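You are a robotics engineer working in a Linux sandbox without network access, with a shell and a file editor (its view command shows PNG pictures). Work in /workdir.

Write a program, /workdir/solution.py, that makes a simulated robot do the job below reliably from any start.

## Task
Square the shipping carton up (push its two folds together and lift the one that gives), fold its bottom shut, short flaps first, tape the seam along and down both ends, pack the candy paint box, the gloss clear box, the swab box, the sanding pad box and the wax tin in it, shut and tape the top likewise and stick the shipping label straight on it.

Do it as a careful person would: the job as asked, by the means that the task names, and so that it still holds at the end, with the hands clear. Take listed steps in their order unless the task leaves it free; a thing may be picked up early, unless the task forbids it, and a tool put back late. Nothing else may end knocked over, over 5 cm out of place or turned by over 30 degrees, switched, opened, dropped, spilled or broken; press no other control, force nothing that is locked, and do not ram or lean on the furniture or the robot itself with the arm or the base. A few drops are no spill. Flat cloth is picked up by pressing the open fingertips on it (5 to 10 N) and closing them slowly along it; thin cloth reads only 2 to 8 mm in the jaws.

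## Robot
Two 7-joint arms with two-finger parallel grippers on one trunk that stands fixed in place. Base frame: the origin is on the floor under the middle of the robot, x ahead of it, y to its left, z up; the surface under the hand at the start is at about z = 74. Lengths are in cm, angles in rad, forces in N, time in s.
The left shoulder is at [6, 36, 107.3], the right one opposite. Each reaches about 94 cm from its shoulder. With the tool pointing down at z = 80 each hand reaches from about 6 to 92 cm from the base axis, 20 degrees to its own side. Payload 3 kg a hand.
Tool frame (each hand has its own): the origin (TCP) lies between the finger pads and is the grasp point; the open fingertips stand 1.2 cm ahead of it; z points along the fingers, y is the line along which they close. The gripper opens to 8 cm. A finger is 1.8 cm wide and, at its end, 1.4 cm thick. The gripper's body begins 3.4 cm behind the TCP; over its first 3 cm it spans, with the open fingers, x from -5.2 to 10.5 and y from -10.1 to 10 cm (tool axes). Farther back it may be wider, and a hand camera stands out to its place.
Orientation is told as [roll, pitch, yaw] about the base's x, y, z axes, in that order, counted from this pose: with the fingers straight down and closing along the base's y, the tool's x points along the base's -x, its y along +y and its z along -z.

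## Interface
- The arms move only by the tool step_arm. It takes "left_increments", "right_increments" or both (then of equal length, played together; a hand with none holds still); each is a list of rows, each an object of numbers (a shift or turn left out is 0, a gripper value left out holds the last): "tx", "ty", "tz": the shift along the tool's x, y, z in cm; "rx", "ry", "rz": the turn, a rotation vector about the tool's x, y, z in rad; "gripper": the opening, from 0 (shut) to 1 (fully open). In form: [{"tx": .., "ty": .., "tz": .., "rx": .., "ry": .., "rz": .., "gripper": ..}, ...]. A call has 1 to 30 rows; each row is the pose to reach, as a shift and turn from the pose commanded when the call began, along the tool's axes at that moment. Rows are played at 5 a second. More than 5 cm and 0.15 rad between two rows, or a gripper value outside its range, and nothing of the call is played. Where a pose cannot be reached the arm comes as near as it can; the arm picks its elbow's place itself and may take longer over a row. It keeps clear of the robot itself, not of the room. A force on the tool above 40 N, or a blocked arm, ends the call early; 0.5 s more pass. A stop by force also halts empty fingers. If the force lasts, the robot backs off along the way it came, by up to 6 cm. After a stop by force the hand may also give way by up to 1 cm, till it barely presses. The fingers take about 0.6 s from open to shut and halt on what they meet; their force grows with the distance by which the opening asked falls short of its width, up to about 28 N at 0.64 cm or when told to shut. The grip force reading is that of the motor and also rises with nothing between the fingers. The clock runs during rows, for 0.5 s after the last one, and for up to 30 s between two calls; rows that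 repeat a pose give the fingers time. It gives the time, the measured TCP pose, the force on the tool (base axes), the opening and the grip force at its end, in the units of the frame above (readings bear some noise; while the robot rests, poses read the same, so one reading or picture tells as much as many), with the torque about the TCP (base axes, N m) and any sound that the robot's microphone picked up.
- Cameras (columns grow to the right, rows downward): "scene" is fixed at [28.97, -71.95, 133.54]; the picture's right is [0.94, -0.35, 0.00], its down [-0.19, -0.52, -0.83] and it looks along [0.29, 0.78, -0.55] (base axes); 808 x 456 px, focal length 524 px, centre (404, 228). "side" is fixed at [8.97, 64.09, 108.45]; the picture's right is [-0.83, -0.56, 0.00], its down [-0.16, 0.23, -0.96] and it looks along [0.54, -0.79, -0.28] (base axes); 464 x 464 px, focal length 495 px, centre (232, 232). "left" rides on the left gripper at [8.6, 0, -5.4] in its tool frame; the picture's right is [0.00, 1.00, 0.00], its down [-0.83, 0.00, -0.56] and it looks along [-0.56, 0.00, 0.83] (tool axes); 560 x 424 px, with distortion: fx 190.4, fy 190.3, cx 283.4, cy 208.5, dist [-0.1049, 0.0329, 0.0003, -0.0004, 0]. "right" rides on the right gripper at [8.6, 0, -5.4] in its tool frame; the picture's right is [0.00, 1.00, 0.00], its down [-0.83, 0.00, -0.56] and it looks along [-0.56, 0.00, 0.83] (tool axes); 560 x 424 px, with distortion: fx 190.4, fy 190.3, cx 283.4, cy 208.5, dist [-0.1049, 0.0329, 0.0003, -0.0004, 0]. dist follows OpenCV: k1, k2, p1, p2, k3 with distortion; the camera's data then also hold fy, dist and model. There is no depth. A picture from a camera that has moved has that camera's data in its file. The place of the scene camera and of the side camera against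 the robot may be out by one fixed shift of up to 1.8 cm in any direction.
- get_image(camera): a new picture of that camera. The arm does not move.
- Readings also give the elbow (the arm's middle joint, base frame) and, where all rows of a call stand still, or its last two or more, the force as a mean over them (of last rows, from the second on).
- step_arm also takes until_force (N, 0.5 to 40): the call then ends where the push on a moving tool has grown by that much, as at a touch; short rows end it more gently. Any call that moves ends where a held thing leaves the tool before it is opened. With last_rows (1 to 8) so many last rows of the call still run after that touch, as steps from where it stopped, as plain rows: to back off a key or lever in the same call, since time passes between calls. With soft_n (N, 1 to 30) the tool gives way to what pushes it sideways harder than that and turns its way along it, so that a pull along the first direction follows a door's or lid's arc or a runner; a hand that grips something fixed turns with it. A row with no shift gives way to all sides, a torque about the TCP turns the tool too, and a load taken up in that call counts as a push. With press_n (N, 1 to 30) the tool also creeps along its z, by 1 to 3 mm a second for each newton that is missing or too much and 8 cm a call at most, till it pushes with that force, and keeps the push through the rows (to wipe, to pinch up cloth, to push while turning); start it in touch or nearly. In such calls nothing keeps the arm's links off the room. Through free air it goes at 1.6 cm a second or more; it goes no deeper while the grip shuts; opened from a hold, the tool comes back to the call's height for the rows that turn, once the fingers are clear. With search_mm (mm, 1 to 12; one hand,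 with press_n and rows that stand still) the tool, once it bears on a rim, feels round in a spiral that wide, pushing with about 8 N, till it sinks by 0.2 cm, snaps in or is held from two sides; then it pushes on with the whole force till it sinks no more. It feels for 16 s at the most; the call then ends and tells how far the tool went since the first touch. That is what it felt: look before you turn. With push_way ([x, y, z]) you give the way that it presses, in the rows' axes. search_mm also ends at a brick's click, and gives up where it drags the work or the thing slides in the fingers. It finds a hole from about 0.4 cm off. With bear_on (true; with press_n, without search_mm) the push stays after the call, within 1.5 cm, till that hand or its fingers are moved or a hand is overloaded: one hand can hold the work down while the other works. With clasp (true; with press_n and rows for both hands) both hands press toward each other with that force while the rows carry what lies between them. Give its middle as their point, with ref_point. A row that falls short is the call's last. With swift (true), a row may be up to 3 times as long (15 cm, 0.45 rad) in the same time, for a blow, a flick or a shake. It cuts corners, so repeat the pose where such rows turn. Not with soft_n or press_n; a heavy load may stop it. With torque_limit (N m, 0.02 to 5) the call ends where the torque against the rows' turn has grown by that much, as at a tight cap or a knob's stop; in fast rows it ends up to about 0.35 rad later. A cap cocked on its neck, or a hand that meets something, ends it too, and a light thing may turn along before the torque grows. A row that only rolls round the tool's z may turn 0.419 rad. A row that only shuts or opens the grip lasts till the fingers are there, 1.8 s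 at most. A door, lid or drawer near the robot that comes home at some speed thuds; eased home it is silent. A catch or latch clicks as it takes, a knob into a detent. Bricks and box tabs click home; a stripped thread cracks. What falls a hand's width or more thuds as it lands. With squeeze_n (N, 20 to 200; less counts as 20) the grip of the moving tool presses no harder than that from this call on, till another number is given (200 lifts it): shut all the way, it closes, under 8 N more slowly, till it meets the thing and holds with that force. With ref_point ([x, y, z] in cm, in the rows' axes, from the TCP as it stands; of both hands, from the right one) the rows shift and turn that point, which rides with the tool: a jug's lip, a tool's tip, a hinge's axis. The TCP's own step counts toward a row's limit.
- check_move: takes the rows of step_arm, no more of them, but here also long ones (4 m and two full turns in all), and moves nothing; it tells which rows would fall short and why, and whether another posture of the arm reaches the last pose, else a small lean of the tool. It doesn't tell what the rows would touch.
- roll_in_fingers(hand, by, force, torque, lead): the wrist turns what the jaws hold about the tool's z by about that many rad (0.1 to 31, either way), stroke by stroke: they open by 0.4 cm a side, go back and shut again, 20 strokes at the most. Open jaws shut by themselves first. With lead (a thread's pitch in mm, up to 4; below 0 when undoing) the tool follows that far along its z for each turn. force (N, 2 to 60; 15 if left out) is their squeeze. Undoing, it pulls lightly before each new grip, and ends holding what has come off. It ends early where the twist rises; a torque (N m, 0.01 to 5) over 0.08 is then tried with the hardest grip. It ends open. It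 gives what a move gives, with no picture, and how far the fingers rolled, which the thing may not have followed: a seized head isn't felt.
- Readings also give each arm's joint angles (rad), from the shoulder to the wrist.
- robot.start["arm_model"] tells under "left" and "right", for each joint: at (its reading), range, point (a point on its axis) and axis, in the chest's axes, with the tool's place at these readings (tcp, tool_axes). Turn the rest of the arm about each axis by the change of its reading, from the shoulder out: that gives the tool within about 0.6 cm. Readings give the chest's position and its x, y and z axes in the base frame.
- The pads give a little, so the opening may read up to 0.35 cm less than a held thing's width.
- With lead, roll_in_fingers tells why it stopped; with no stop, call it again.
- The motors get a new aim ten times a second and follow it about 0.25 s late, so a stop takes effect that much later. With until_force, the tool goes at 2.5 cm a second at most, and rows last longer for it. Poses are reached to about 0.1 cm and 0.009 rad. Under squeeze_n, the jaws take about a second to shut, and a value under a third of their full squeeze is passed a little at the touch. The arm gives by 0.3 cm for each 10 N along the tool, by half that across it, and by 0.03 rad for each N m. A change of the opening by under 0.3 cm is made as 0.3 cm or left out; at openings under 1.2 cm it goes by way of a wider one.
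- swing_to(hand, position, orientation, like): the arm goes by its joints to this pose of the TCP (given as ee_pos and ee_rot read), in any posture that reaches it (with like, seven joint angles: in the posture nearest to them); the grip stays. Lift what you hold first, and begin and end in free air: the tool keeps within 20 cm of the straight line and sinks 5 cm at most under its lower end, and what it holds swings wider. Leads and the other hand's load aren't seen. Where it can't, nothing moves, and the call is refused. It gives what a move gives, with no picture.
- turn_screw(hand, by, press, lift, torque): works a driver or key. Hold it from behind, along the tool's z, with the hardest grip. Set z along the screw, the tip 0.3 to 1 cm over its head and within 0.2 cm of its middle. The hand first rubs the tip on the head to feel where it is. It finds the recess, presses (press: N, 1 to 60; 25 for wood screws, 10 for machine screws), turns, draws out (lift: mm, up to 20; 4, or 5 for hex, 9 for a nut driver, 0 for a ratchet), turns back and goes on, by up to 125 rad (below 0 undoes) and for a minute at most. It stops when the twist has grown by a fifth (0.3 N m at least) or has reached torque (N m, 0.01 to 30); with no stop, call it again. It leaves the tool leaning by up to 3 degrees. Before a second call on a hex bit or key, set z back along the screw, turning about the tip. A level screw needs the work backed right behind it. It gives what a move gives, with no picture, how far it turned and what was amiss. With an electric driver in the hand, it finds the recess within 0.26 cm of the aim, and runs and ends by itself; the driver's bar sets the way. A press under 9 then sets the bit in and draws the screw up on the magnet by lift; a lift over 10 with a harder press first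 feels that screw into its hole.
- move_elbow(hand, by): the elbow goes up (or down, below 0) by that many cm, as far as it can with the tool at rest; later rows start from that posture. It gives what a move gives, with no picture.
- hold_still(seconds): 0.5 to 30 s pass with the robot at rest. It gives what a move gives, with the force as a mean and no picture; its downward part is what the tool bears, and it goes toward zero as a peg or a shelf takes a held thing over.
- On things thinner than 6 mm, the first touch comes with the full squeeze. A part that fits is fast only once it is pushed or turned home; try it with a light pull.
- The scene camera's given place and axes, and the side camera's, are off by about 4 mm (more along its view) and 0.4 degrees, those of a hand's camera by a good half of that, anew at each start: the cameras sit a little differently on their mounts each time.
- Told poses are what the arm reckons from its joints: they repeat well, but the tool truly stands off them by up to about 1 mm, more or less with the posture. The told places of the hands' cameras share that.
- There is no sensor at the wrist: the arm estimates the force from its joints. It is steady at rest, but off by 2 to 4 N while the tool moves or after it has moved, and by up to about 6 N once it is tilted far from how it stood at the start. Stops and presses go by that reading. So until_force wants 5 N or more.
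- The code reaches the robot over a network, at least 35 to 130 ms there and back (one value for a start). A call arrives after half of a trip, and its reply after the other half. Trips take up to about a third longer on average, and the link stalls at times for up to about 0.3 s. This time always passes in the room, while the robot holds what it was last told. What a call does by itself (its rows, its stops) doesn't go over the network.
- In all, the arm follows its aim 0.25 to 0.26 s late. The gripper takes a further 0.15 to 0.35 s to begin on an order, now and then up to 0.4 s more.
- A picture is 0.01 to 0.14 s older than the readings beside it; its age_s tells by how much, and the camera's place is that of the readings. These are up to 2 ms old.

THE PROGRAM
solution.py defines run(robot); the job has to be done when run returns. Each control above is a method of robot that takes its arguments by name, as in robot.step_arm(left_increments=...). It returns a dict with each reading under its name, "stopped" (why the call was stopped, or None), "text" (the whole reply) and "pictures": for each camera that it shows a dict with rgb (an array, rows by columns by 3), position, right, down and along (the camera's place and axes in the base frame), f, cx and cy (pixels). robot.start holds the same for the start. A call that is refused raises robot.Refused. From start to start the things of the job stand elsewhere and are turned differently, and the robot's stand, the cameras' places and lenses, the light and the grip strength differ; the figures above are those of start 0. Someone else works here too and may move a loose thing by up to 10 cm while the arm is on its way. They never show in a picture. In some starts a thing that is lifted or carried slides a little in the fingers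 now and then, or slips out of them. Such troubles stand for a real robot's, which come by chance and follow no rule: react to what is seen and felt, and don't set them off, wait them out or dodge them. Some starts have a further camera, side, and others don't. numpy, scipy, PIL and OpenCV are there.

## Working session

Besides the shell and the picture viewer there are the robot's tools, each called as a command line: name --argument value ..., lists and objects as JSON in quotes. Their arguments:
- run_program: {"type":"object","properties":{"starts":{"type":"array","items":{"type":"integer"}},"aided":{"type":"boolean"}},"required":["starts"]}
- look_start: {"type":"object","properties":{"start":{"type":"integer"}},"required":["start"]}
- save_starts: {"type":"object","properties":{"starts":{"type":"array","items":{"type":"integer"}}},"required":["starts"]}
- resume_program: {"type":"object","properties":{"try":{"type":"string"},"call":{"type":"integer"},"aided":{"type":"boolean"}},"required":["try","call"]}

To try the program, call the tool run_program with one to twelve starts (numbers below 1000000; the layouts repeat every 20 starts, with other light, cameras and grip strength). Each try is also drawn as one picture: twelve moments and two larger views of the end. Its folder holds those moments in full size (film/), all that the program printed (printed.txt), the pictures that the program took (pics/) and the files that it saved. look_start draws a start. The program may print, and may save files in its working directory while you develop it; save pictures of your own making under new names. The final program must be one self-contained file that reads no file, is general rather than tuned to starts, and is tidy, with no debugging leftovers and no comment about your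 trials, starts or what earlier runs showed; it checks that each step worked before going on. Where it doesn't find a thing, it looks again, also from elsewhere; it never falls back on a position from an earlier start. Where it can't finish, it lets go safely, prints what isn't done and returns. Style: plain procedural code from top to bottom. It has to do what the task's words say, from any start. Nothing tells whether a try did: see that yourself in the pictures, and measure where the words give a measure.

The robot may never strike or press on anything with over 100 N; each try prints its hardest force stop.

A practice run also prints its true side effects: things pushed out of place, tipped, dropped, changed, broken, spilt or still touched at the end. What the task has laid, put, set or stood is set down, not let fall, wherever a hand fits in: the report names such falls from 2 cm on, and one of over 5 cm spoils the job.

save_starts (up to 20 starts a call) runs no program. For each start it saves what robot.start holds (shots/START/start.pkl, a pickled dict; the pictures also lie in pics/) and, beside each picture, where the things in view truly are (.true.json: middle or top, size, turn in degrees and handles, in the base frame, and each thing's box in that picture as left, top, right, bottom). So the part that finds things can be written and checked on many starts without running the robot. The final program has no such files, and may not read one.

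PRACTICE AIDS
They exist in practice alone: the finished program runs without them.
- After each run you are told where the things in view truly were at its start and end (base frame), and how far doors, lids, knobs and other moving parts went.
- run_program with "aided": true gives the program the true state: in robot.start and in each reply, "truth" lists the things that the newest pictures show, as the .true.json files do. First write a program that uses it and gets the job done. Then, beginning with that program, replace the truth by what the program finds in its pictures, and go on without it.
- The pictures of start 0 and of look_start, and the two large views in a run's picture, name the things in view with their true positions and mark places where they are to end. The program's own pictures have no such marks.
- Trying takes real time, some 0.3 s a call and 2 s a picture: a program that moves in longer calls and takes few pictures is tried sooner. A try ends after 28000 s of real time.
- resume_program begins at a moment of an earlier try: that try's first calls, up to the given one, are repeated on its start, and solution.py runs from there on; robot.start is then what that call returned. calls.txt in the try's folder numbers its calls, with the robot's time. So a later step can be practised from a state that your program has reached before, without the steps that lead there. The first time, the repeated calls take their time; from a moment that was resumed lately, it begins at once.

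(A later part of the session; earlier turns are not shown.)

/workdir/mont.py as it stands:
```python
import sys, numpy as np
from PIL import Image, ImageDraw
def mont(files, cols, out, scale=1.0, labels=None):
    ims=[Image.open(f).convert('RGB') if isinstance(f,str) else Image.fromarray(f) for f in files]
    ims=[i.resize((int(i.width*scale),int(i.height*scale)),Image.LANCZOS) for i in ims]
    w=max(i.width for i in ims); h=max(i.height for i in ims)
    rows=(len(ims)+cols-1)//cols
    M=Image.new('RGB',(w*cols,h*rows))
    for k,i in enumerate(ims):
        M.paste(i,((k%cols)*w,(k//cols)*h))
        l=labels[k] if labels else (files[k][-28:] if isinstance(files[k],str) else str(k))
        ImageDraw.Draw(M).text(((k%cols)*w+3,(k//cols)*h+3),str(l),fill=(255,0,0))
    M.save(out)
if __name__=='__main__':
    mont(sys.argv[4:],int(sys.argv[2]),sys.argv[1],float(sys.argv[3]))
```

View /workdir/tmp/m1.png

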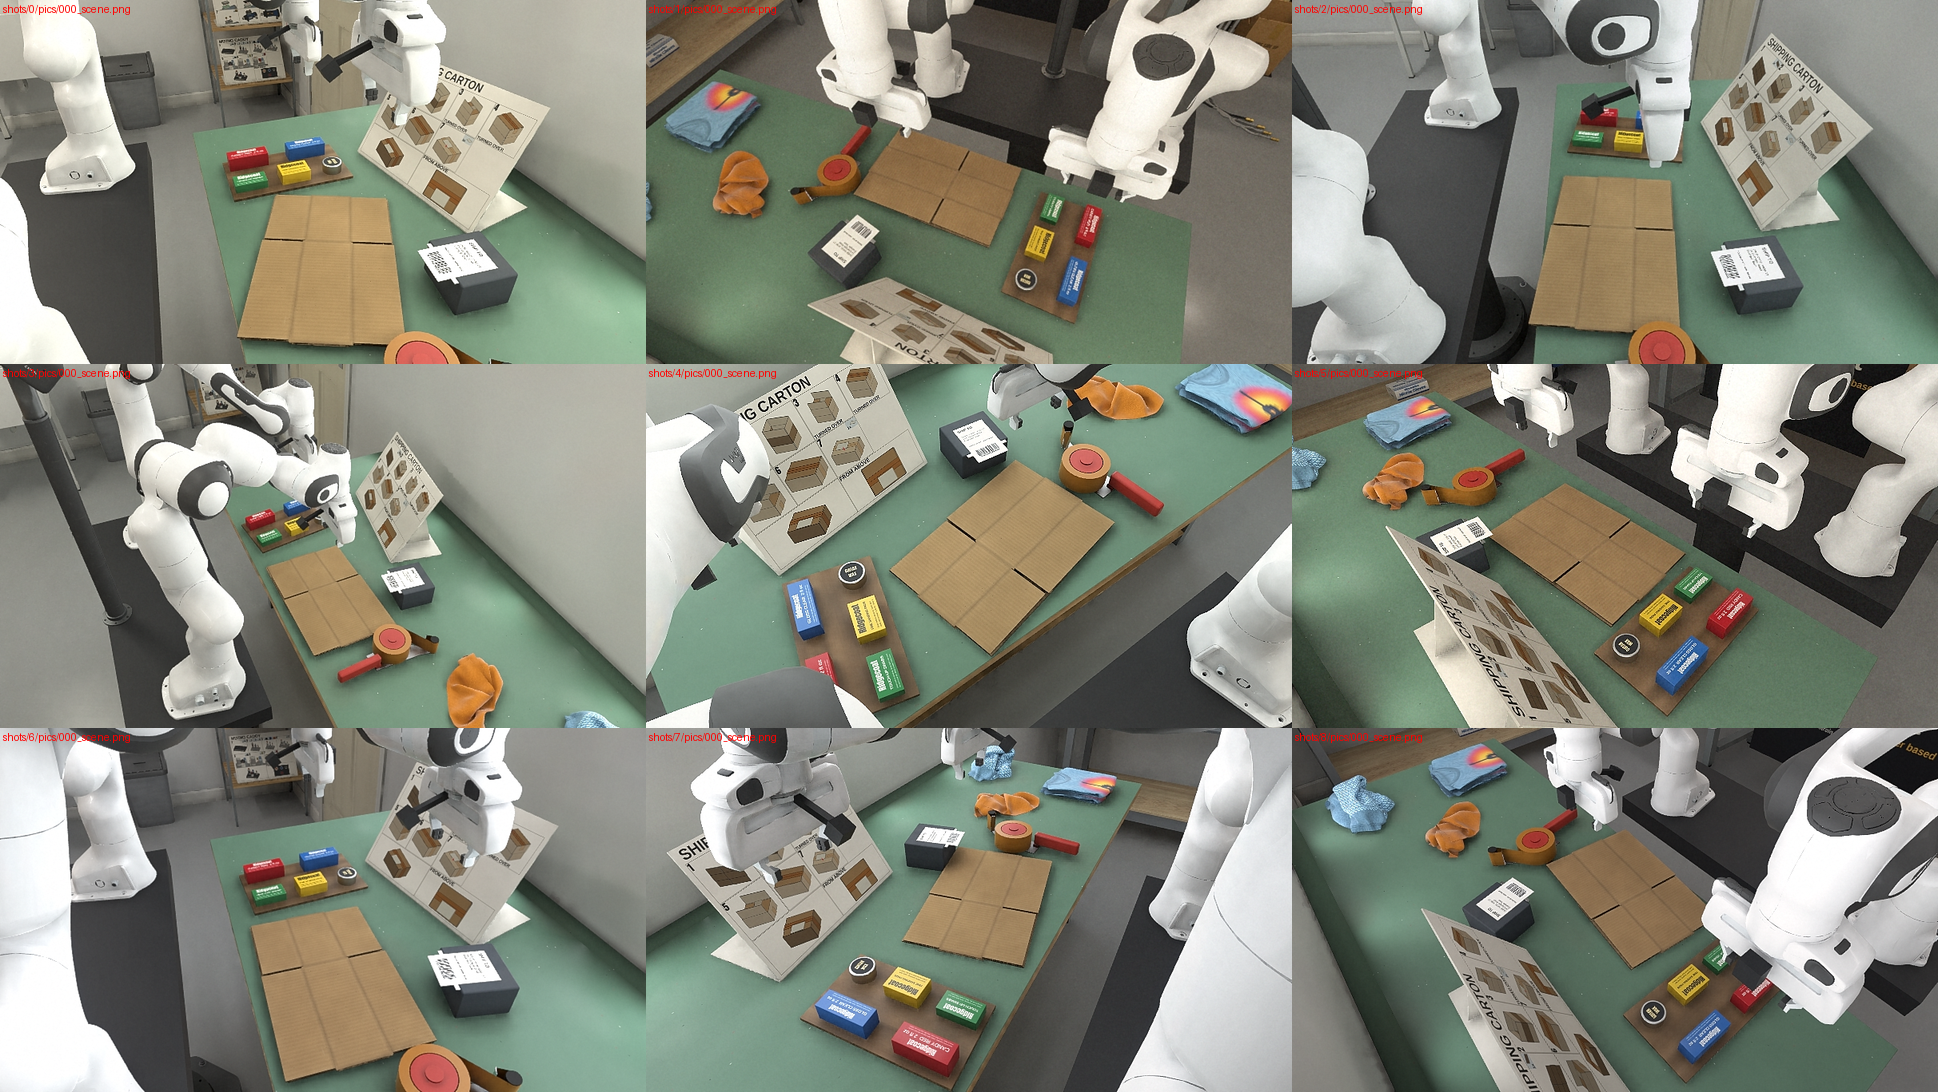

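```bash
cd /workdir; python3 - <<'E'
import json,glob,pickle
for s in [1,15]:
    T={}
    for f in glob.glob(f'shots/{s}/pics/*.true.json'):
        for t in json.load(open(f))['things']: T[t['name']]=t
    print('---',s)
    for n,t in T.items():
        t.pop('box',None); print(t)
names=set()
for s in range(20):
    for f in glob.glob(f'shots/{s}/pics/*.true.json'):
        for t in json.load(open(f))['things']: names.add(t['name'])
    d=pickle.load(open(f'shots/{s}/start.pkl','rb'))
    print(s,d['left_ee_pos'],d['right_ee_pos'],d['chest position'],d['chest axes'][0],d['pictures']['scene']['position'],d['pictures']['scene']['f'],d['pictures']['side']['position'], d['pictures']['left']['f'], d['pictures']['left']['rgb'].shape,d['pictures']['scene']['rgb'].shape)
print(names)
from PIL import Image
im=Image.open('shots/4/pics/000_scene.png'); im.crop((60,0,380,250)).resize((1280,1000),Image.LANCZOS).save('tmp/a.png')
im.crop((480,40,680,220)).resize((1200,1080),Image.LANCZOS).save('tmp/b.png')
E
```

```text
--- 1
{'name': 'shipping carton', 'centre': [43.8, -8.6, 74.2], 'size': [24.0, 10.1, 0.4], 'yaw': -90.0, 'tilt': 0, 'foot_top_z': [74.0, 74.3]}
{'name': 'candy paint box', 'centre': [42.9, 25.0, 76.7], 'size': [10.4, 4.0, 3.8], 'yaw': -1.0, 'tilt': 0, 'foot_top_z': [74.8, 78.6]}
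{'name': 'shipping carton inside', 'top': [39.4, -8.6, 82.8], 'size': [22.8, 15.8], 'yaw': -90.0}
{'name': 'gloss clear box', 'centre': [58.9, 24.6, 76.7], 'size': [10.4, 4.0, 3.8], 'yaw': -1.0, 'tilt': 0, 'foot_top_z': [74.8, 78.6]}
{'name': 'swab box', 'centre': [41.1, 15.0, 75.9], 'size': [8.0, 4.5, 2.2], 'yaw': -1.0, 'tilt': 0, 'foot_top_z': [74.8, 77.0]}
{'name': 'sanding pad box', 'centre': [52.4, 14.7, 76.3], 'size': [7.4, 5.2, 3.0], 'yaw': -1.0, 'tilt': 0, 'foot_top_z': [74.8, 77.8]}
{'name': 'wax tin', 'centre': [62.8, 14.5, 76.1], 'size': [5.2, 5.2, 2.6], 'yaw': -91.0, 'tilt': 0, 'foot_top_z': [74.8, 77.4]}
{'name': 'shipping label', 'centre': [71.4, -27.0, 81.5], 'size': [7.6, 11.4, 0.0], 'yaw': -104.0, 'tilt': 0, 'foot_top_z': [81.4, 81.6]}
{'name': 'goods board', 'centre': [51.7, 19.2, 74.4], 'size': [18.0, 31.0, 0.8], 'yaw': -91.0, 'tilt': 0, 'foot_top_z': [74.0, 74.8]}
{'name': 'shipping carton back top flap', 'centre': [53.2, -25.6, 75.2], 'handles': [[56.7, -25.6, 75.2]], 'moves': 'turns', 'axis': [0.0, 1.0, 0.0], 'pivot': [48.9, -25.6, 75.2], 'now': 0.0, 'shut_open': [90.0, 0.0]}
{'name': 'shipping carton back wall', 'centre': [43.8, -25.6, 75.2], 'moves': 'turns', 'axis': [-1.0, 0.0, 0.0], 'pivot': [43.8, -37.6, 75.0], 'now': 178.0, 'shut_open': [90.0, 0.0]}
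{'name': 'label feeder', 'centre': [74.0, -27.7, 77.7], 'size': [12.0, 11.8, 7.5], 'yaw': -104.0, 'tilt': 0, 'foot_top_z': [74.0, 81.5]}
{'name': 'shipping carton front top flap', 'centre': [53.2, -8.6, 74.2], 'handles': [[56.7, -8.6, 74.2]], 'moves': 'turns', 'axis': [0.0, -1.0, 0.0], 'pivot': [48.9, -8.6, 74.2], 'now': 0.0, 'shut_open': [90.0, 0.0]}
{'name': 'shipping carton left top flap', 'centre': [52.8, -5.1, 74.9], 'handles': [[56.3, -5.1, 74.9]], 'moves': 'turns', 'axis': [0.0, 1.0, -0.03], 'pivot': [48.5, -5.1, 74.9], 'now': 0.0, 'shut_open': [90.0, 0.0]}
{'name': 'red tape gun', 'centre': [50.5, -44.4, 76.9], 'size': [30.7, 12.5, 5.8], 'yaw': -1.0, 'tilt': 0, 'foot_top_z': [74.0, 79.8], 'handles': [[41.1, -45.9, 76.9]]}
{'name': 'shipping carton left wall', 'centre': [43.8, -5.1, 74.9], 'moves': 'turns', 'axis': [-1.0, 0.0, 0.0], 'pivot': [43.8, -13.6, 75.0], 'now': 2.0, 'shut_open': [90.0, 0.0]}
--- 15
{'name': 'shipping carton', 'centre': [48.1, -6.5, 74.2], 'size': [24.0, 10.1, 0.4], 'yaw': -90.0, 'tilt': 0, 'foot_top_z': [74.0, 74.3]}
{'name': 'candy paint box', 'centre': [40.6, 25.0, 76.7], 'size': [10.4, 4.0, 3.8], 'yaw': 0.0, 'tilt': 0, 'foot_top_z': [74.8, 78.6]}
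{'name': 'shipping carton inside', 'top': [43.6, -6.5, 82.8], 'size': [22.8, 15.8], 'yaw': -90.0}
{'name': 'gloss clear box', 'centre': [56.6, 25.0, 76.7], 'size': [10.4, 4.0, 3.8], 'yaw': 0.0, 'tilt': 0, 'foot_top_z': [74.8, 78.6]}
{'name': 'swab box', 'centre': [39.1, 15.0, 75.9], 'size': [8.0, 4.5, 2.2], 'yaw': 0.0, 'tilt': 0, 'foot_top_z': [74.8, 77.0]}
{'name': 'sanding pad box', 'centre': [50.4, 15.0, 76.3], 'size': [7.4, 5.2, 3.0], 'yaw': 0.0, 'tilt': 0, 'foot_top_z': [74.8, 77.8]}
{'name': 'wax tin', 'centre': [60.8, 15.0, 76.1], 'size': [5.2, 5.2, 2.6], 'yaw': -90.0, 'tilt': 0, 'foot_top_z': [74.8, 77.4]}
{'name': 'shipping label', 'centre': [69.0, -28.0, 81.5], 'size': [7.6, 11.4, 0.0], 'yaw': -90.0, 'tilt': 0, 'foot_top_z': [81.4, 81.6]}
{'name': 'shipping carton back top flap', 'centre': [57.5, -23.5, 75.2], 'handles': [[61.0, -23.5, 75.2]], 'moves': 'turns', 'axis': [0.0, 1.0, 0.0], 'pivot': [53.2, -23.5, 75.2], 'now': 0.0, 'shut_open': [90.0, 0.0]}
{'name': 'shipping carton right top flap', 'centre': [57.1, -27.0, 74.5], 'handles': [[60.6, -27.0, 74.5]], 'moves': 'turns', 'axis': [0.0, -1.0, 0.03], 'pivot': [52.8, -27.0, 74.5], 'now': -0.0, 'shut_open': [90.0, 0.0]}
{'name': 'shipping carton back wall', 'centre': [48.1, -23.5, 75.2], 'moves': 'turns', 'axis': [-1.0, 0.0, 0.0], 'pivot': [48.1, -35.5, 75.0], 'now': 178.0, 'shut_open': [90.0, 0.0]}
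{'name': 'shipping carton right wall', 'centre': [48.1, -27.0, 74.5], 'moves': 'turns', 'axis': [-1.0, 0.0, 0.0], 'pivot': [48.1, -18.5, 74.3], 'now': 2.0, 'shut_open': [90.0, 0.0]}
{'name': 'label feeder', 'centre': [71.6, -28.0, 77.7], 'size': [12.0, 11.8, 7.5], 'yaw': -90.0, 'tilt': 0, 'foot_top_z': [74.0, 81.5]}
{'name': 'shipping carton back bottom flap', 'centre': [38.7, -23.5, 75.2], 'handles': [[35.3, -27.4, 75.2]], 'moves': 'turns', 'axis': [0.0, -1.0, 0.0], 'pivot': [43.0, -23.5, 75.2], 'now': 0.0, 'shut_open': [90.0, 0.0]}
{'name': 'red tape gun', 'centre': [50.6, -46.0, 76.9], 'size': [30.7, 12.5, 5.8], 'yaw': 5.0, 'tilt': 0, 'foot_top_z': [74.0, 79.8], 'handles': [[41.4, -48.5, 76.9]]}
{'name': 'shipping carton right bottom flap', 'centre': [39.1, -27.0, 74.5], 'handles': [[35.6, -24.3, 74.4]], 'moves': 'turns', 'axis': [0.0, 1.0, -0.03], 'pivot': [43.4, -27.0, 74.5], 'now': -0.0, 'shut_open': [90.0, 0.0]}
0 [59.23, 29.48, 99.13] [57.4, -18.7, 108.25] [-0.0, -0.0, 107.31] [1.0, 0.0004, 0.0] [ 28.97 -71.95 133.54] 524.0 [  8.97  64.09 108.45] 190.4 (424, 560, 3) (456, 808, 3)
1 [52.43, 20.21, 105.9] [55.64, -21.28, 108.42] [0.0, -0.01, 107.31] [1.0, 0.0, 0.0] [ 95.18  13.   159.82] 453.4 [  1.6  101.48 127.01] 190.4 (424, 560, 3) (456, 808, 3)
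2 [58.72, 27.58, 100.93] [50.83, -20.86, 104.69] [-0.0, -0.02, 107.31] [1.0, 0.0, 0.0] [ 42.14 -72.09 143.94] 512.6 [  6.22  64.95 120.42] 190.4 (424, 560, 3) (456, 808, 3)
3 [54.33, 19.39, 100.61] [47.99, -18.87, 100.0] [0.01, -0.01, 107.31] [1.0, 0.0, 0.0] [  -1.46 -118.95  193.25] 626.4 [ 55.9   75.65 118.35] 190.4 (424, 560, 3) (456, 808, 3)
4 [55.72, 31.82, 104.23] [53.0, -26.08, 101.78] [0.02, 0.01, 107.3] [1.0, 0.0004, 0.0] [  4.89  25.21 159.64] 626.4 [ 25.83 -84.99 103.6 ] 190.4 (424, 560, 3) (456, 808, 3)
5 [46.98, 20.79, 103.13] [50.72, -21.6, 102.39] [-0.01, 0.0, 107.3] [1.0, 0.0, 0.0] [ 95.69  43.01 146.62] 538.0 [  4.62 -74.47 113.46] 190.4 (424, 560, 3) (456, 808, 3)
6 [55.08, 21.14, 100.49] [67.2, -18.85, 103.46] [-0.0, 0.0, 107.29] [1.0, 0.0004, 0.0] [ 26.61 -70.68 138.69] 515.1 [ 18.61  69.02 116.01] 190.4 (424, 560, 3) (456, 808, 3)
7 [58.55, 21.98, 106.28] [60.21, -30.82, 101.77] [0.02, -0.01, 107.29] [1.0, 0.0004, 0.0] [ 13.53  54.79 136.59] 516.5 [ -11.24 -108.91  110.6 ] 190.4 (424, 560, 3) (456, 808, 3)
8 [58.98, 28.59, 105.23] [49.91, -23.69, 97.89] [0.01, -0.0, 107.31] [1.0, 0.0, 0.0] [ 92.3   37.87 152.15] 498.0 [ 29.7   74.36 125.08] 190.4 (424, 560, 3) (456, 808, 3)
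9 [44.16, 26.36, 100.6] [58.92, -24.05, 104.2] [0.02, -0.0, 107.3] [1.0, 0.0004, 0.0] [ 11.46  97.48 151.8 ] 626.4 [ 18.74 -79.78 121.8 ] 190.4 (424, 560, 3) (456, 808, 3)
10 [48.66, 18.39, 107.5] [64.89, -22.2, 108.05] [-0.01, 0.01, 107.31] [1.0, 0.0004, 0.0] [  8.02  88.72 155.05] 626.4 [ -2.33 142.8  126.52] 190.4 (424, 560, 3) (456, 808, 3)
11 [59.06, 29.73, 103.05] [51.19, -20.73, 105.5] [0.0, -0.02, 107.3] [1.0, 0.0, 0.0] [ 96.78 -18.05 161.28] 455.1 [ 17.51  74.41 111.25] 190.4 (424, 560, 3) (456, 808, 3)
12 [51.98, 19.22, 98.43] [56.1, -24.73, 103.42] [0.01, 0.01, 107.31] [1.0, 0.0004, 0.0] [ 12.81 -65.23 141.02] 531.9 [ -27.82 -192.32  150.17] 190.4 (424, 560, 3) (456, 808, 3)
13 [54.83, 27.06, 107.23] [51.53, -14.69, 98.97] [-0.0, 0.0, 107.3] [1.0, 0.0, 0.0] [ 94.    10.65 159.1 ] 488.1 [  7.82  68.61 105.5 ] 190.4 (424, 560, 3) (456, 808, 3)
14 [54.03, 24.19, 103.88] [62.64, -22.72, 102.18] [0.0, 0.01, 107.3] [1.0, 0.0, 0.0] [ 10.86 -61.21 141.47] 599.5 [ 25.91  74.84 109.52] 190.4 (424, 560, 3) (456, 808, 3)
15 [50.28, 22.07, 106.18] [56.74, -25.52, 99.26] [0.01, -0.01, 107.3] [1.0, 0.0004, 0.0] [ 96.15  30.45 149.63] 495.6 [  5.52 -74.08 112.44] 190.4 (424, 560, 3) (456, 808, 3)
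16 [49.76, 25.66, 100.8] [47.29, -22.35, 105.88] [-0.0, -0.0, 107.3] [1.0, 0.0004, 0.0] [ 95.81   5.6  158.74] 503.7 [ 13.12 -79.99 103.34] 190.4 (424, 560, 3) (456, 808, 3)
17 [50.12, 26.56, 108.0] [52.68, -18.67, 105.64] [0.01, -0.02, 107.3] [1.0, 0.0, 0.0] [ 81.41  44.71 150.04] 538.2 [  2.48 -74.29 103.71] 190.4 (424, 560, 3) (456, 808, 3)
18 [62.42, 29.85, 105.66] [59.43, -23.42, 104.6] [0.0, -0.0, 107.3] [1.0, 0.0004, 0.0] [ 96.64 -26.83 155.69] 445.8 [ 32.28 -82.95 114.9 ] 190.4 (424, 560, 3) (456, 808, 3)
19 [49.95, 20.93, 101.31] [58.82, -26.38, 105.25] [0.0, 0.0, 107.3] [1.0, 0.0004, 0.0] [ 26.9  -71.79 136.95] 496.0 [-17.82 132.9  138.8 ] 190.4 (424, 560, 3) (456, 808, 3)
{'candy paint box', 'shipping carton left bottom flap', 'sanding pad box', 'label feeder', 'shipping carton back bottom flap', 'shipping carton back wall', 'shipping carton left wall', 'shipping carton left top flap', 'shipping label', 'gloss clear box', 'shipping carton front top flap', 'shipping carton right wall', 'shipping carton right top flap', 'goods board', 'shipping carton right bottom flap', 'shipping carton', 'red tape gun', 'shipping carton inside', 'shipping carton front bottom flap', 'carton leaflet', 'wax tin', 'swab box', 'shipping carton back top flap'}
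```

View /workdir/tmp/a.png

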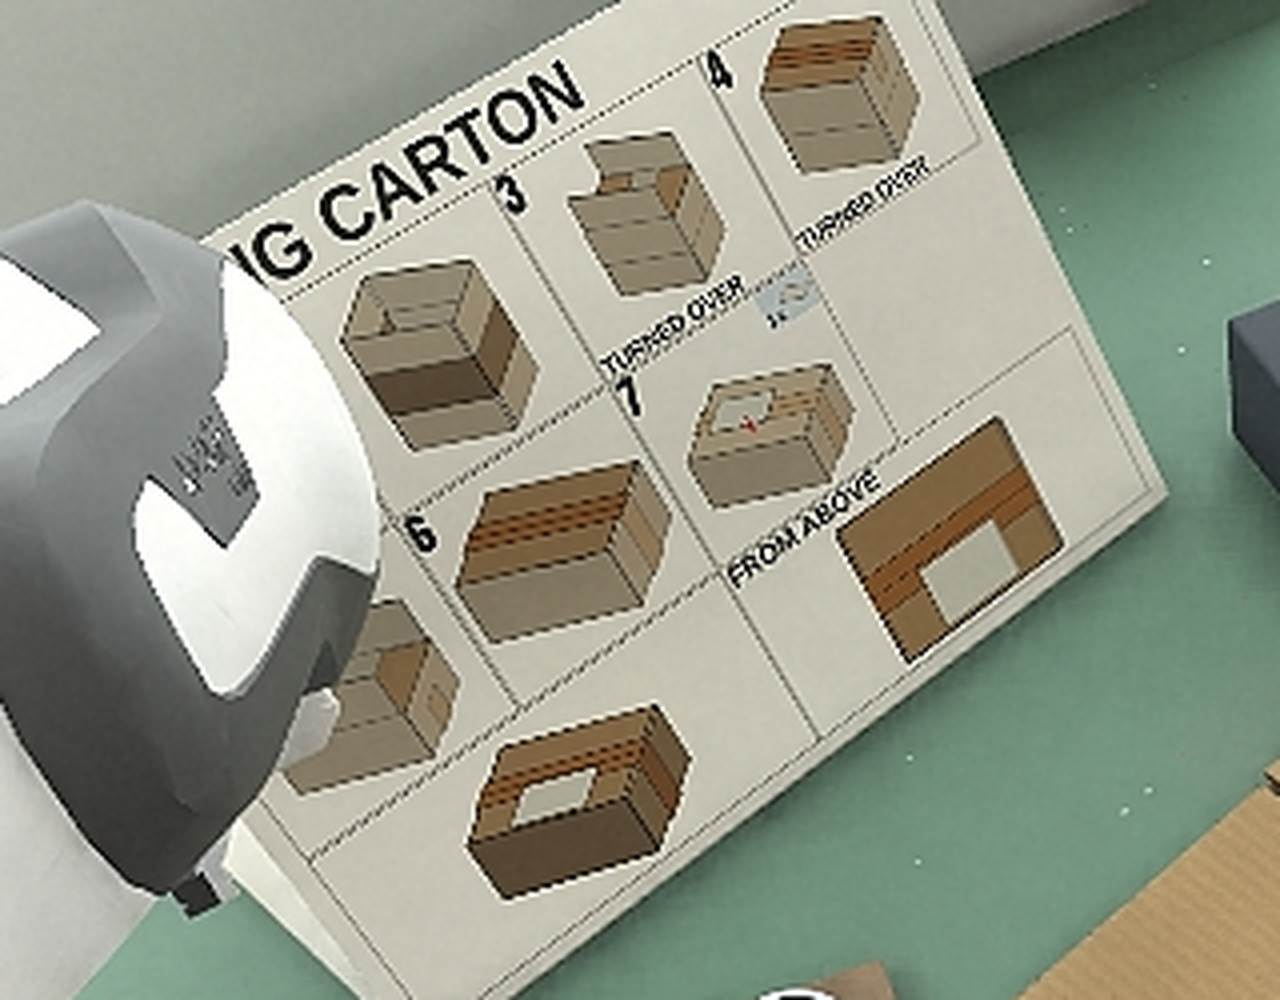

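View /workdir/tmp/b.png

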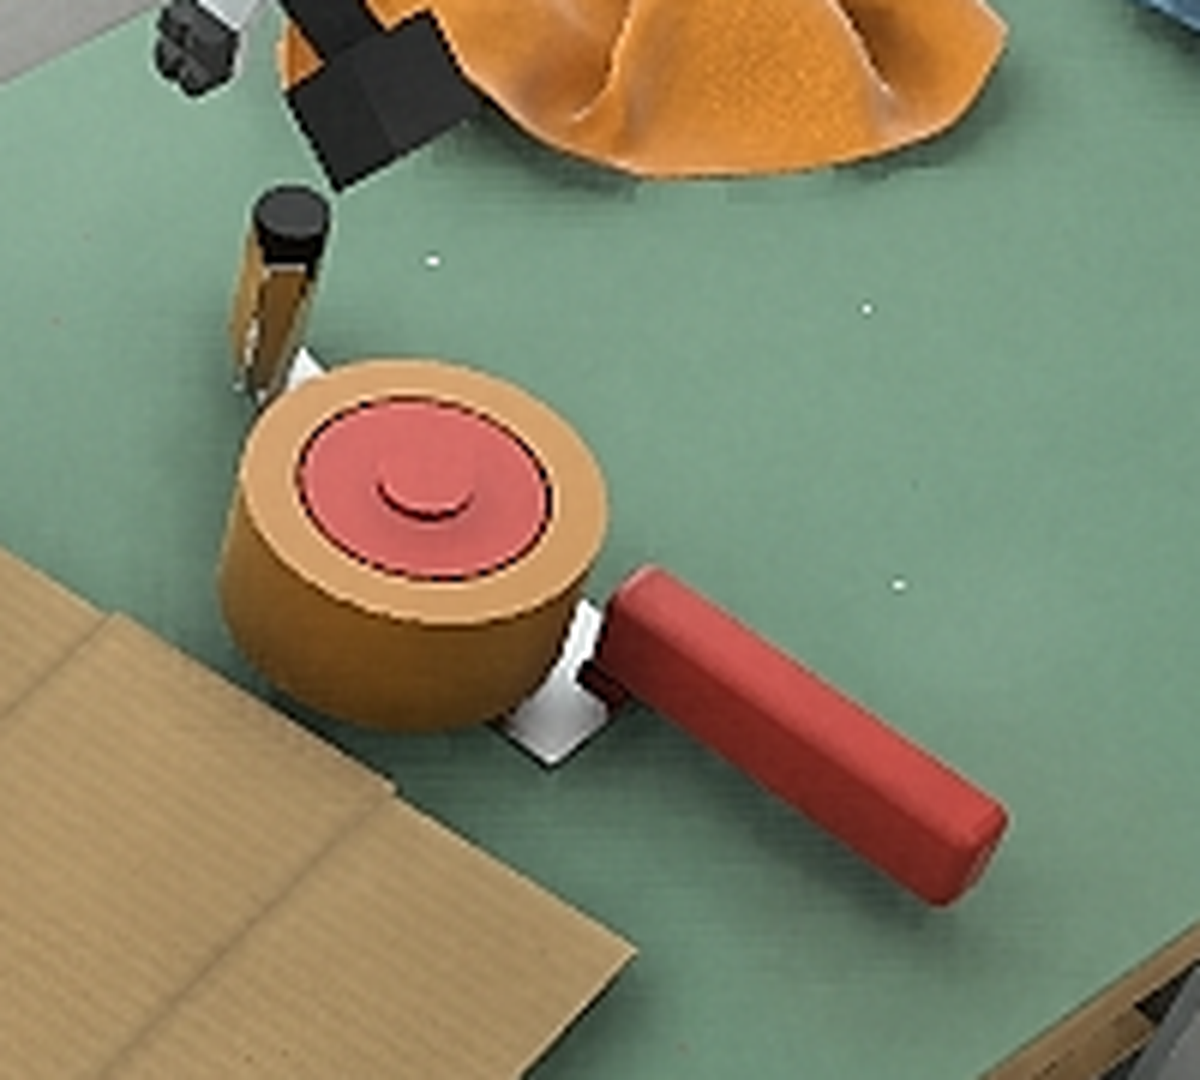

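run_program --starts '[15]' --aided true

```text
start 15: the program ran to its end; ended at 25 s after 22 calls; force stops 0; side effects: none; picture: runs/002_start15/film.png
truly, at the start (base frame, cm): shipping carton middle [48.1, -6.5, 74.2], turned -90.0 degrees; candy paint box middle [40.6, 25.0, 76.7], turned 0.0 degrees; shipping carton inside top [43.6, -6.5, 82.8], turned -90.0 degrees; gloss clear box middle [56.6, 25.0, 76.7], turned 0.0 degrees; swab box middle [39.1, 15.0, 75.9], turned 0.0 degrees; sanding pad box middle [50.4, 15.0, 76.3], turned 0.0 degrees; wax tin middle [60.8, 15.0, 76.1], turned -90.0 degrees; shipping label middle [69.0, -28.0, 81.5], turned -90.0 degrees; shipping carton back top flap middle [57.5, -23.5, 75.2], turned to 0.0 degrees (shut 90.0, open 0.0); shipping carton right top flap middle [57.1, -27.0, 74.5], turned to -0.0 degrees (shut 90.0, open 0.0); shipping carton back wall middle [48.1, -23.5, 75.2], turned to 178.0 degrees (shut 90.0, open 0.0); shipping carton right wall middle [48.1, -27.0, 74.5], turned to 2.0 degrees (shut 90.0, open 0.0); label feeder middle [71.6, -28.0, 77.7], turned -90.0 degrees; shipping carton back bottom flap middle [38.7, -23.5, 75.2], turned to 0.0 degrees (shut 90.0, open 0.0); red tape gun middle [50.6, -46.0, 76.9], turned 5.0 degrees; shipping carton right bottom flap middle [39.1, -27.0, 74.5], turned to -0.0 degrees (shut 90.0, open 0.0)
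truly, at the end (base frame, cm): shipping carton middle [48.1, -6.5, 74.2], turned -90.0 degrees; candy paint box middle [40.6, 25.0, 76.7], turned 0.0 degrees; shipping carton inside top [43.6, -6.5, 82.8], turned -90.0 degrees; gloss clear box middle [56.6, 25.0, 76.7], turned 0.0 degrees; swab box middle [39.1, 15.0, 75.9], turned 0.0 degrees; sanding pad box middle [50.4, 15.0, 76.3], turned 0.0 degrees; wax tin middle [60.8, 15.0, 76.1], turned -90.0 degrees; shipping label middle [69.0, -28.0, 81.5], turned -90.0 degrees; shipping carton left top flap middle [57.1, -3.0, 74.9], turned to 0.0 degrees (shut 90.0, open 0.0); carton leaflet middle [82.6, 3.0, 87.3], turned -90.0 degrees; shipping carton back top flap middle [57.5, -23.5, 75.2], turned to 0.0 degrees (shut 90.0, open 0.0); shipping carton front top flap middle [57.5, -6.5, 74.2], turned to 0.0 degrees (shut 90.0, open 0.0); shipping carton right top flap middle [57.1, -27.0, 74.5], turned to -0.0 degrees (shut 90.0, open 0.0); shipping carton back wall middle [48.1, -23.5, 75.2], turned to 178.0 degrees (shut 90.0, open 0.0); shipping carton right wall middle [48.1, -27.0, 74.5], turned to 2.0 degrees (shut 90.0, open 0.0); shipping carton left wall middle [48.1, -3.0, 74.9], turned to 2.0 degrees (shut 90.0, open 0.0)
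truly, parts that move: shipping carton back top flap turns from 90 (shut) to 0 (open) degrees: 0 at the start, 0 to 0 on the way, 0 at the end; shipping carton right top flap turns from 90 (shut) to 0 (open) degrees: -0 at the start, -0 to -0 on the way, -0 at the end; shipping carton back wall turns from 90 (shut) to 0 (open) degrees: 178 at the start, 178 to 178 on the way, 178 at the end; shipping carton right wall turns from 90 (shut) to 0 (open) degrees: 2 at the start, 2 to 2 on the way, 2 at the end; shipping carton back bottom flap turns from 90 (shut) to 0 (open) degrees: 0 at the start, 0 to 0 on the way, 0 at the end; shipping carton right bottom flap turns from 90 (shut) to 0 (open) degrees: -0 at the start, -0 to -0 on the way, -0 at the end; shipping carton front top flap turns from 90 (shut) to 0 (open) degrees: 0 at the start, 0 to 0 on the way, 0 at the end; shipping carton left top flap turns from 90 (shut) to 0 (open) degrees: 0 at the start, 0 to 0 on the way, 0 at the end
ft_torque: [0.02, 0.06, 0.01]
right_gripper_width: 7.99
right_gripper_force: 0.0
right_joint angles: [-0.096, 0.031, -0.096, 2.225, 0.007, 0.885, -0.199]
right_elbow: [15.12, -37.7, 138.6]
right joints allow a turn about the tool's z of: [2.269, -3.316]
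chest position: [0.01, 0.01, 107.3]
chest axes: [[1.0, 0.0, 0.0], [0.0, 1.0, -0.0002], [0.0, 0.0002, 1.0]]
 t 3.4 stop None 
   l [50.26, 22.07, 106.19] F[-0.4, -0.3, 0.6] T[0.14, -0.04, 0.03] w7.99 q[0.171, -0.239, 0.129, 2.36, 0.035, 1.021, 0.279] 
   r [65.96, -46.0, 85.95] F[1.9, -1.9, 0.9] T[0.42, 0.1, 0.0] w7.99 q[-0.096, 0.475, -0.072, 1.998, 0.052, 0.674, -0.201]
 t 4.5 stop None 
   l [50.26, 22.06, 106.19] F[-1.6, -1.4, 0.8] T[0.25, -0.19, 0.04] w7.99 q[0.171, -0.239, 0.129, 2.36, 0.035, 1.021, 0.279] 
   r [69.99, -47.06, 81.94] F[0.7, -0.8, 0.8] T[0.12, 0.01, -0.01] w7.99 q[-0.112, 0.653, -0.063, 1.813, 0.061, 0.681, -0.209]
 t 8.5 stop None 
   l [50.27, 22.06, 106.19] F[-1.4, -0.9, -0.3] T[0.1, -0.18, 0.11] w7.99 q[0.171, -0.239, 0.129, 2.36, 0.035, 1.021, 0.279] 
   r [63.97, -54.06, 85.95] F[1.0, -2.5, 1.4] T[0.33, 0.06, 0.02] w7.99 q[0.049, 0.501, -0.36, 2.0, 0.276, 0.684, 1.089]
 t 9.6 stop None 
   l [50.25, 22.08, 106.19] F[-0.3, 0.3, 0.1] T[0.02, -0.16, 0.03] w7.99 q[0.171, -0.239, 0.129, 2.36, 0.035, 1.021, 0.279] 
   r [64.02, -55.99, 80.08] F[1.7, -1.4, 1.7] T[0.35, 0.12, 0.23] w7.99 q[-0.019, 0.637, -0.312, 1.953, 0.337, 0.599, 1.016]
 t 16.2 stop None 
   l [50.28, 22.06, 106.18] F[-1.3, 0.4, 0.8] T[0.1, -0.11, -0.02] w7.99 q[0.171, -0.239, 0.129, 2.36, 0.037, 1.021, 0.279] 
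   r [63.93, -40.04, 87.98] F[1.1, -1.5, -0.7] T[0.22, 0.09, 0.0] w7.99 q[-0.229, 0.375, 0.161, 2.103, -0.096, 0.675, -1.576]
 t 17.2 stop None 
   l [50.25, 22.07, 106.19] F[-0.9, 0.1, 0.8] T[0.1, -0.02, 0.0] w7.99 q[0.171, -0.239, 0.129, 2.36, 0.035, 1.021, 0.279] 
   r [64.0, -39.01, 83.0] F[0.9, -2.5, 1.1] T[0.36, 0.19, 0.13] w7.99 q[-0.202, 0.48, 0.147, 2.096, -0.126, 0.579, -1.534]
 t 21.5 stop None 
   l [50.27, 22.05, 106.19] F[0.5, 0.3, 0.8] T[0.04, 0.06, -0.01] w7.99 q[0.171, -0.239, 0.129, 2.36, 0.035, 1.021, 0.279] 
   r [65.98, -28.07, 87.98] F[0.9, -2.9, 0.7] T[0.3, 0.01, 0.15] w7.99 q[0.145, 0.428, -0.014, 2.009, 0.005, 0.707, 0.131]
 t 25.1 stop None 
   l [61.93, 3.96, 97.05] F[-1.1, 0.6, 0.0] T[-0.14, -0.11, -0.13] w7.99 q[0.382, 0.278, 0.129, 2.107, -1.487, 0.379, 1.834] 
   r [54.95, -28.02, 99.97] F[1.0, -3.6, 0.9] T[0.54, 0.11, 0.08] w7.99 q[0.162, -0.061, 0.0, 2.34, -0.002, 0.864, 0.162]
```

```bash
cd /workdir; ls -R runs/002_start15 | head -60; cat runs/002_start15/calls.txt; head -c 2500 runs/002_start15/printed.txt; python3 mont.py tmp/m1.png 3 1.15 runs/002_start15/pics/*.png
```

```text
runs/002_start15:
a0.pkl
a1.pkl
a2.pkl
a3.pkl
a4.pkl
a5.pkl
a6.pkl
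a7.pkl
a8.pkl
calls.txt
film
film.png
pics
printed.txt
solution.py

runs/002_start15/film:
00_0s.png
01_0s.png
02_6s.png
03_6s.png
04_11s.png
05_11s.png
06_16s.png
07_16s.png
08_22s.png
09_22s.png
10_25s.png
11_25s.png

runs/002_start15/pics:
000_left.json
000_left.png
000_right.json
000_right.png
000_scene.json
000_scene.png
000_side.json
000_side.png
002_right.json
002_right.png
004_right.json
004_right.png
006_right.json
006_right.png
010_right.json
010_right.png
012_right.json
012_right.png
017_right.json
017_right.png
019_right.json
019_right.png
023_right.json
023_right.png
026_left.json
026_left.png
1 1.8 s step_arm
2 1.9 s get_image
3 3.4 s step_arm
4 3.5 s get_image
5 4.5 s step_arm
6 4.6 s get_image
7 5.6 s step_arm
8 8.5 s step_arm
9 8.6 s get_image
10 9.6 s step_arm
11 9.7 s get_image
12 11.0 s step_arm
13 16.2 s step_arm
14 16.2 s get_image
15 17.2 s step_arm
16 17.3 s get_image
17 18.5 s step_arm
18 21.5 s step_arm
19 21.6 s get_image
20 23.3 s step_arm
21 25.1 s step_arm
22 25.2 s get_image
/workdir/runs/002_start15 ['.link', 'solution.py', 'printed.txt', 'pics']
dict_keys(['stopped', 'text', 'time_s', 'left_ee_pos', 'left_ee_rot', 'left_wrist_force', 'left_ft_torque', 'left_gripper_width', 'left_gripper_force', 'left_joint angles', 'left_elbow', 'right_ee_pos', 'right_ee_rot', 'right_wrist_force', 'right_ft_torque', 'right_gripper_width', 'right_gripper_force', 'right_joint angles', 'right_elbow', 'chest position', 'chest axes', 'truth', 'pictures', 'arm_model'])
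[{'name': 'shipping carton', 'centre': [48.1, -6.5, 74.2], 'size': [24.0, 10.1, 0.4], 'yaw': -90.0, 'tilt': 0, 'foot_top_z': [74.0, 74.3]}, {'name': 'candy paint box', 'centre': [40.6, 25.0, 76.7], 'size': [10.4, 4.0, 3.8], 'yaw': 0.0, 'tilt': 0, 'foot_top_z': [74.8, 78.6]}, {'name': 'shipping carton inside', 'top': [43.6, -6.5, 82.8], 'size': [22.8, 15.8], 'yaw': -90.0}, {'name': 'gloss clear box', 'centre': [56.6, 25.0, 76.7], 'size': [10.4, 4.0, 3.8], 'yaw': 0.0, 'tilt': 0, 'foot_top_z': [74.8, 78.6]}, {'name': 'swab box', 'centre': [39.1, 15.0, 75.9], 'size': [8.0, 4.5, 2.2], 'yaw': 0.0, 'tilt': 0, 'foot_top_z': [74.8, 77.0]}, {'name': 'sanding pad box', 'centre': [50.4, 15.0, 76.3], 'size': [7.4, 5.2, 3.0], 'yaw': 0.0, 'tilt': 0, 'foot_top_z': [74.8, 77.8]}, {'name': 'wax tin', 'centre': [60.8, 15.0, 76.1], 'size': [5.2, 5.2, 2.6], 'yaw': -90.0, 'tilt': 0, 'foot_top_z': [74.8, 77.4]}, {'name': 'shipping label', 'centre': [69.0, -28.0, 81.5], 'size': [7.6, 11.4, 0.0], 'yaw': -90.0, 'tilt': 0, 'foot_top_z': [81.4, 81.6]}, {'name': 'shipping carton back top flap', 'centre': [57.5, -23.5, 75.2], 'handles': [[61.0, -23.5, 75.2]], 'moves': 'turns', 'axis': [0.0, 1.0, 0.0], 'pivot': [53.2, -23.5, 75.2], 'now': 0.0, 'shut_open': [90.0, 0.0]}, {'name': 'shipping carton right top flap', 'centre': [57.1, -27.0, 74.5], 'handles': [[60.6, -27.0, 74.5]], 'moves': 'turns', 'axis': [0.0, -1.0, 0.03], 'pivot': [52.8, -27.0, 74.5], 'now': -0.0, 'shut_open': [90.0, 0.0]}, {'name': 'shipping carton back wall', 'centre': [48.1, -23.5, 75.2], 'moves': 'turns', 'axis': [-1.0, 0.0, 0.0], 'pivot': [48.1, -35.5, 75.0], 'now': 178.0, 'shut_open': [90.0, 0.0]}, {'name': 'shipping carton right wall', 'centre': [48.1, -27.0, 74.5], 'moves': 'turns', 'axis': [-1.0, 0.0, 0.0], 'pivot': [48.1, -18.5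, 74.3], 'now': 2.0, 'shut_open': [90.0, 0.0]}, {'name': 'label feeder', 'centre': [71.6, -28.0, 77.7], 'size': [12.0, 11.8, 7.5], 'yaw': -90.0, 'tilt': 0, 'foot_top_z': [74.0, 81.5]}, {'name': 'shipping carton back
```

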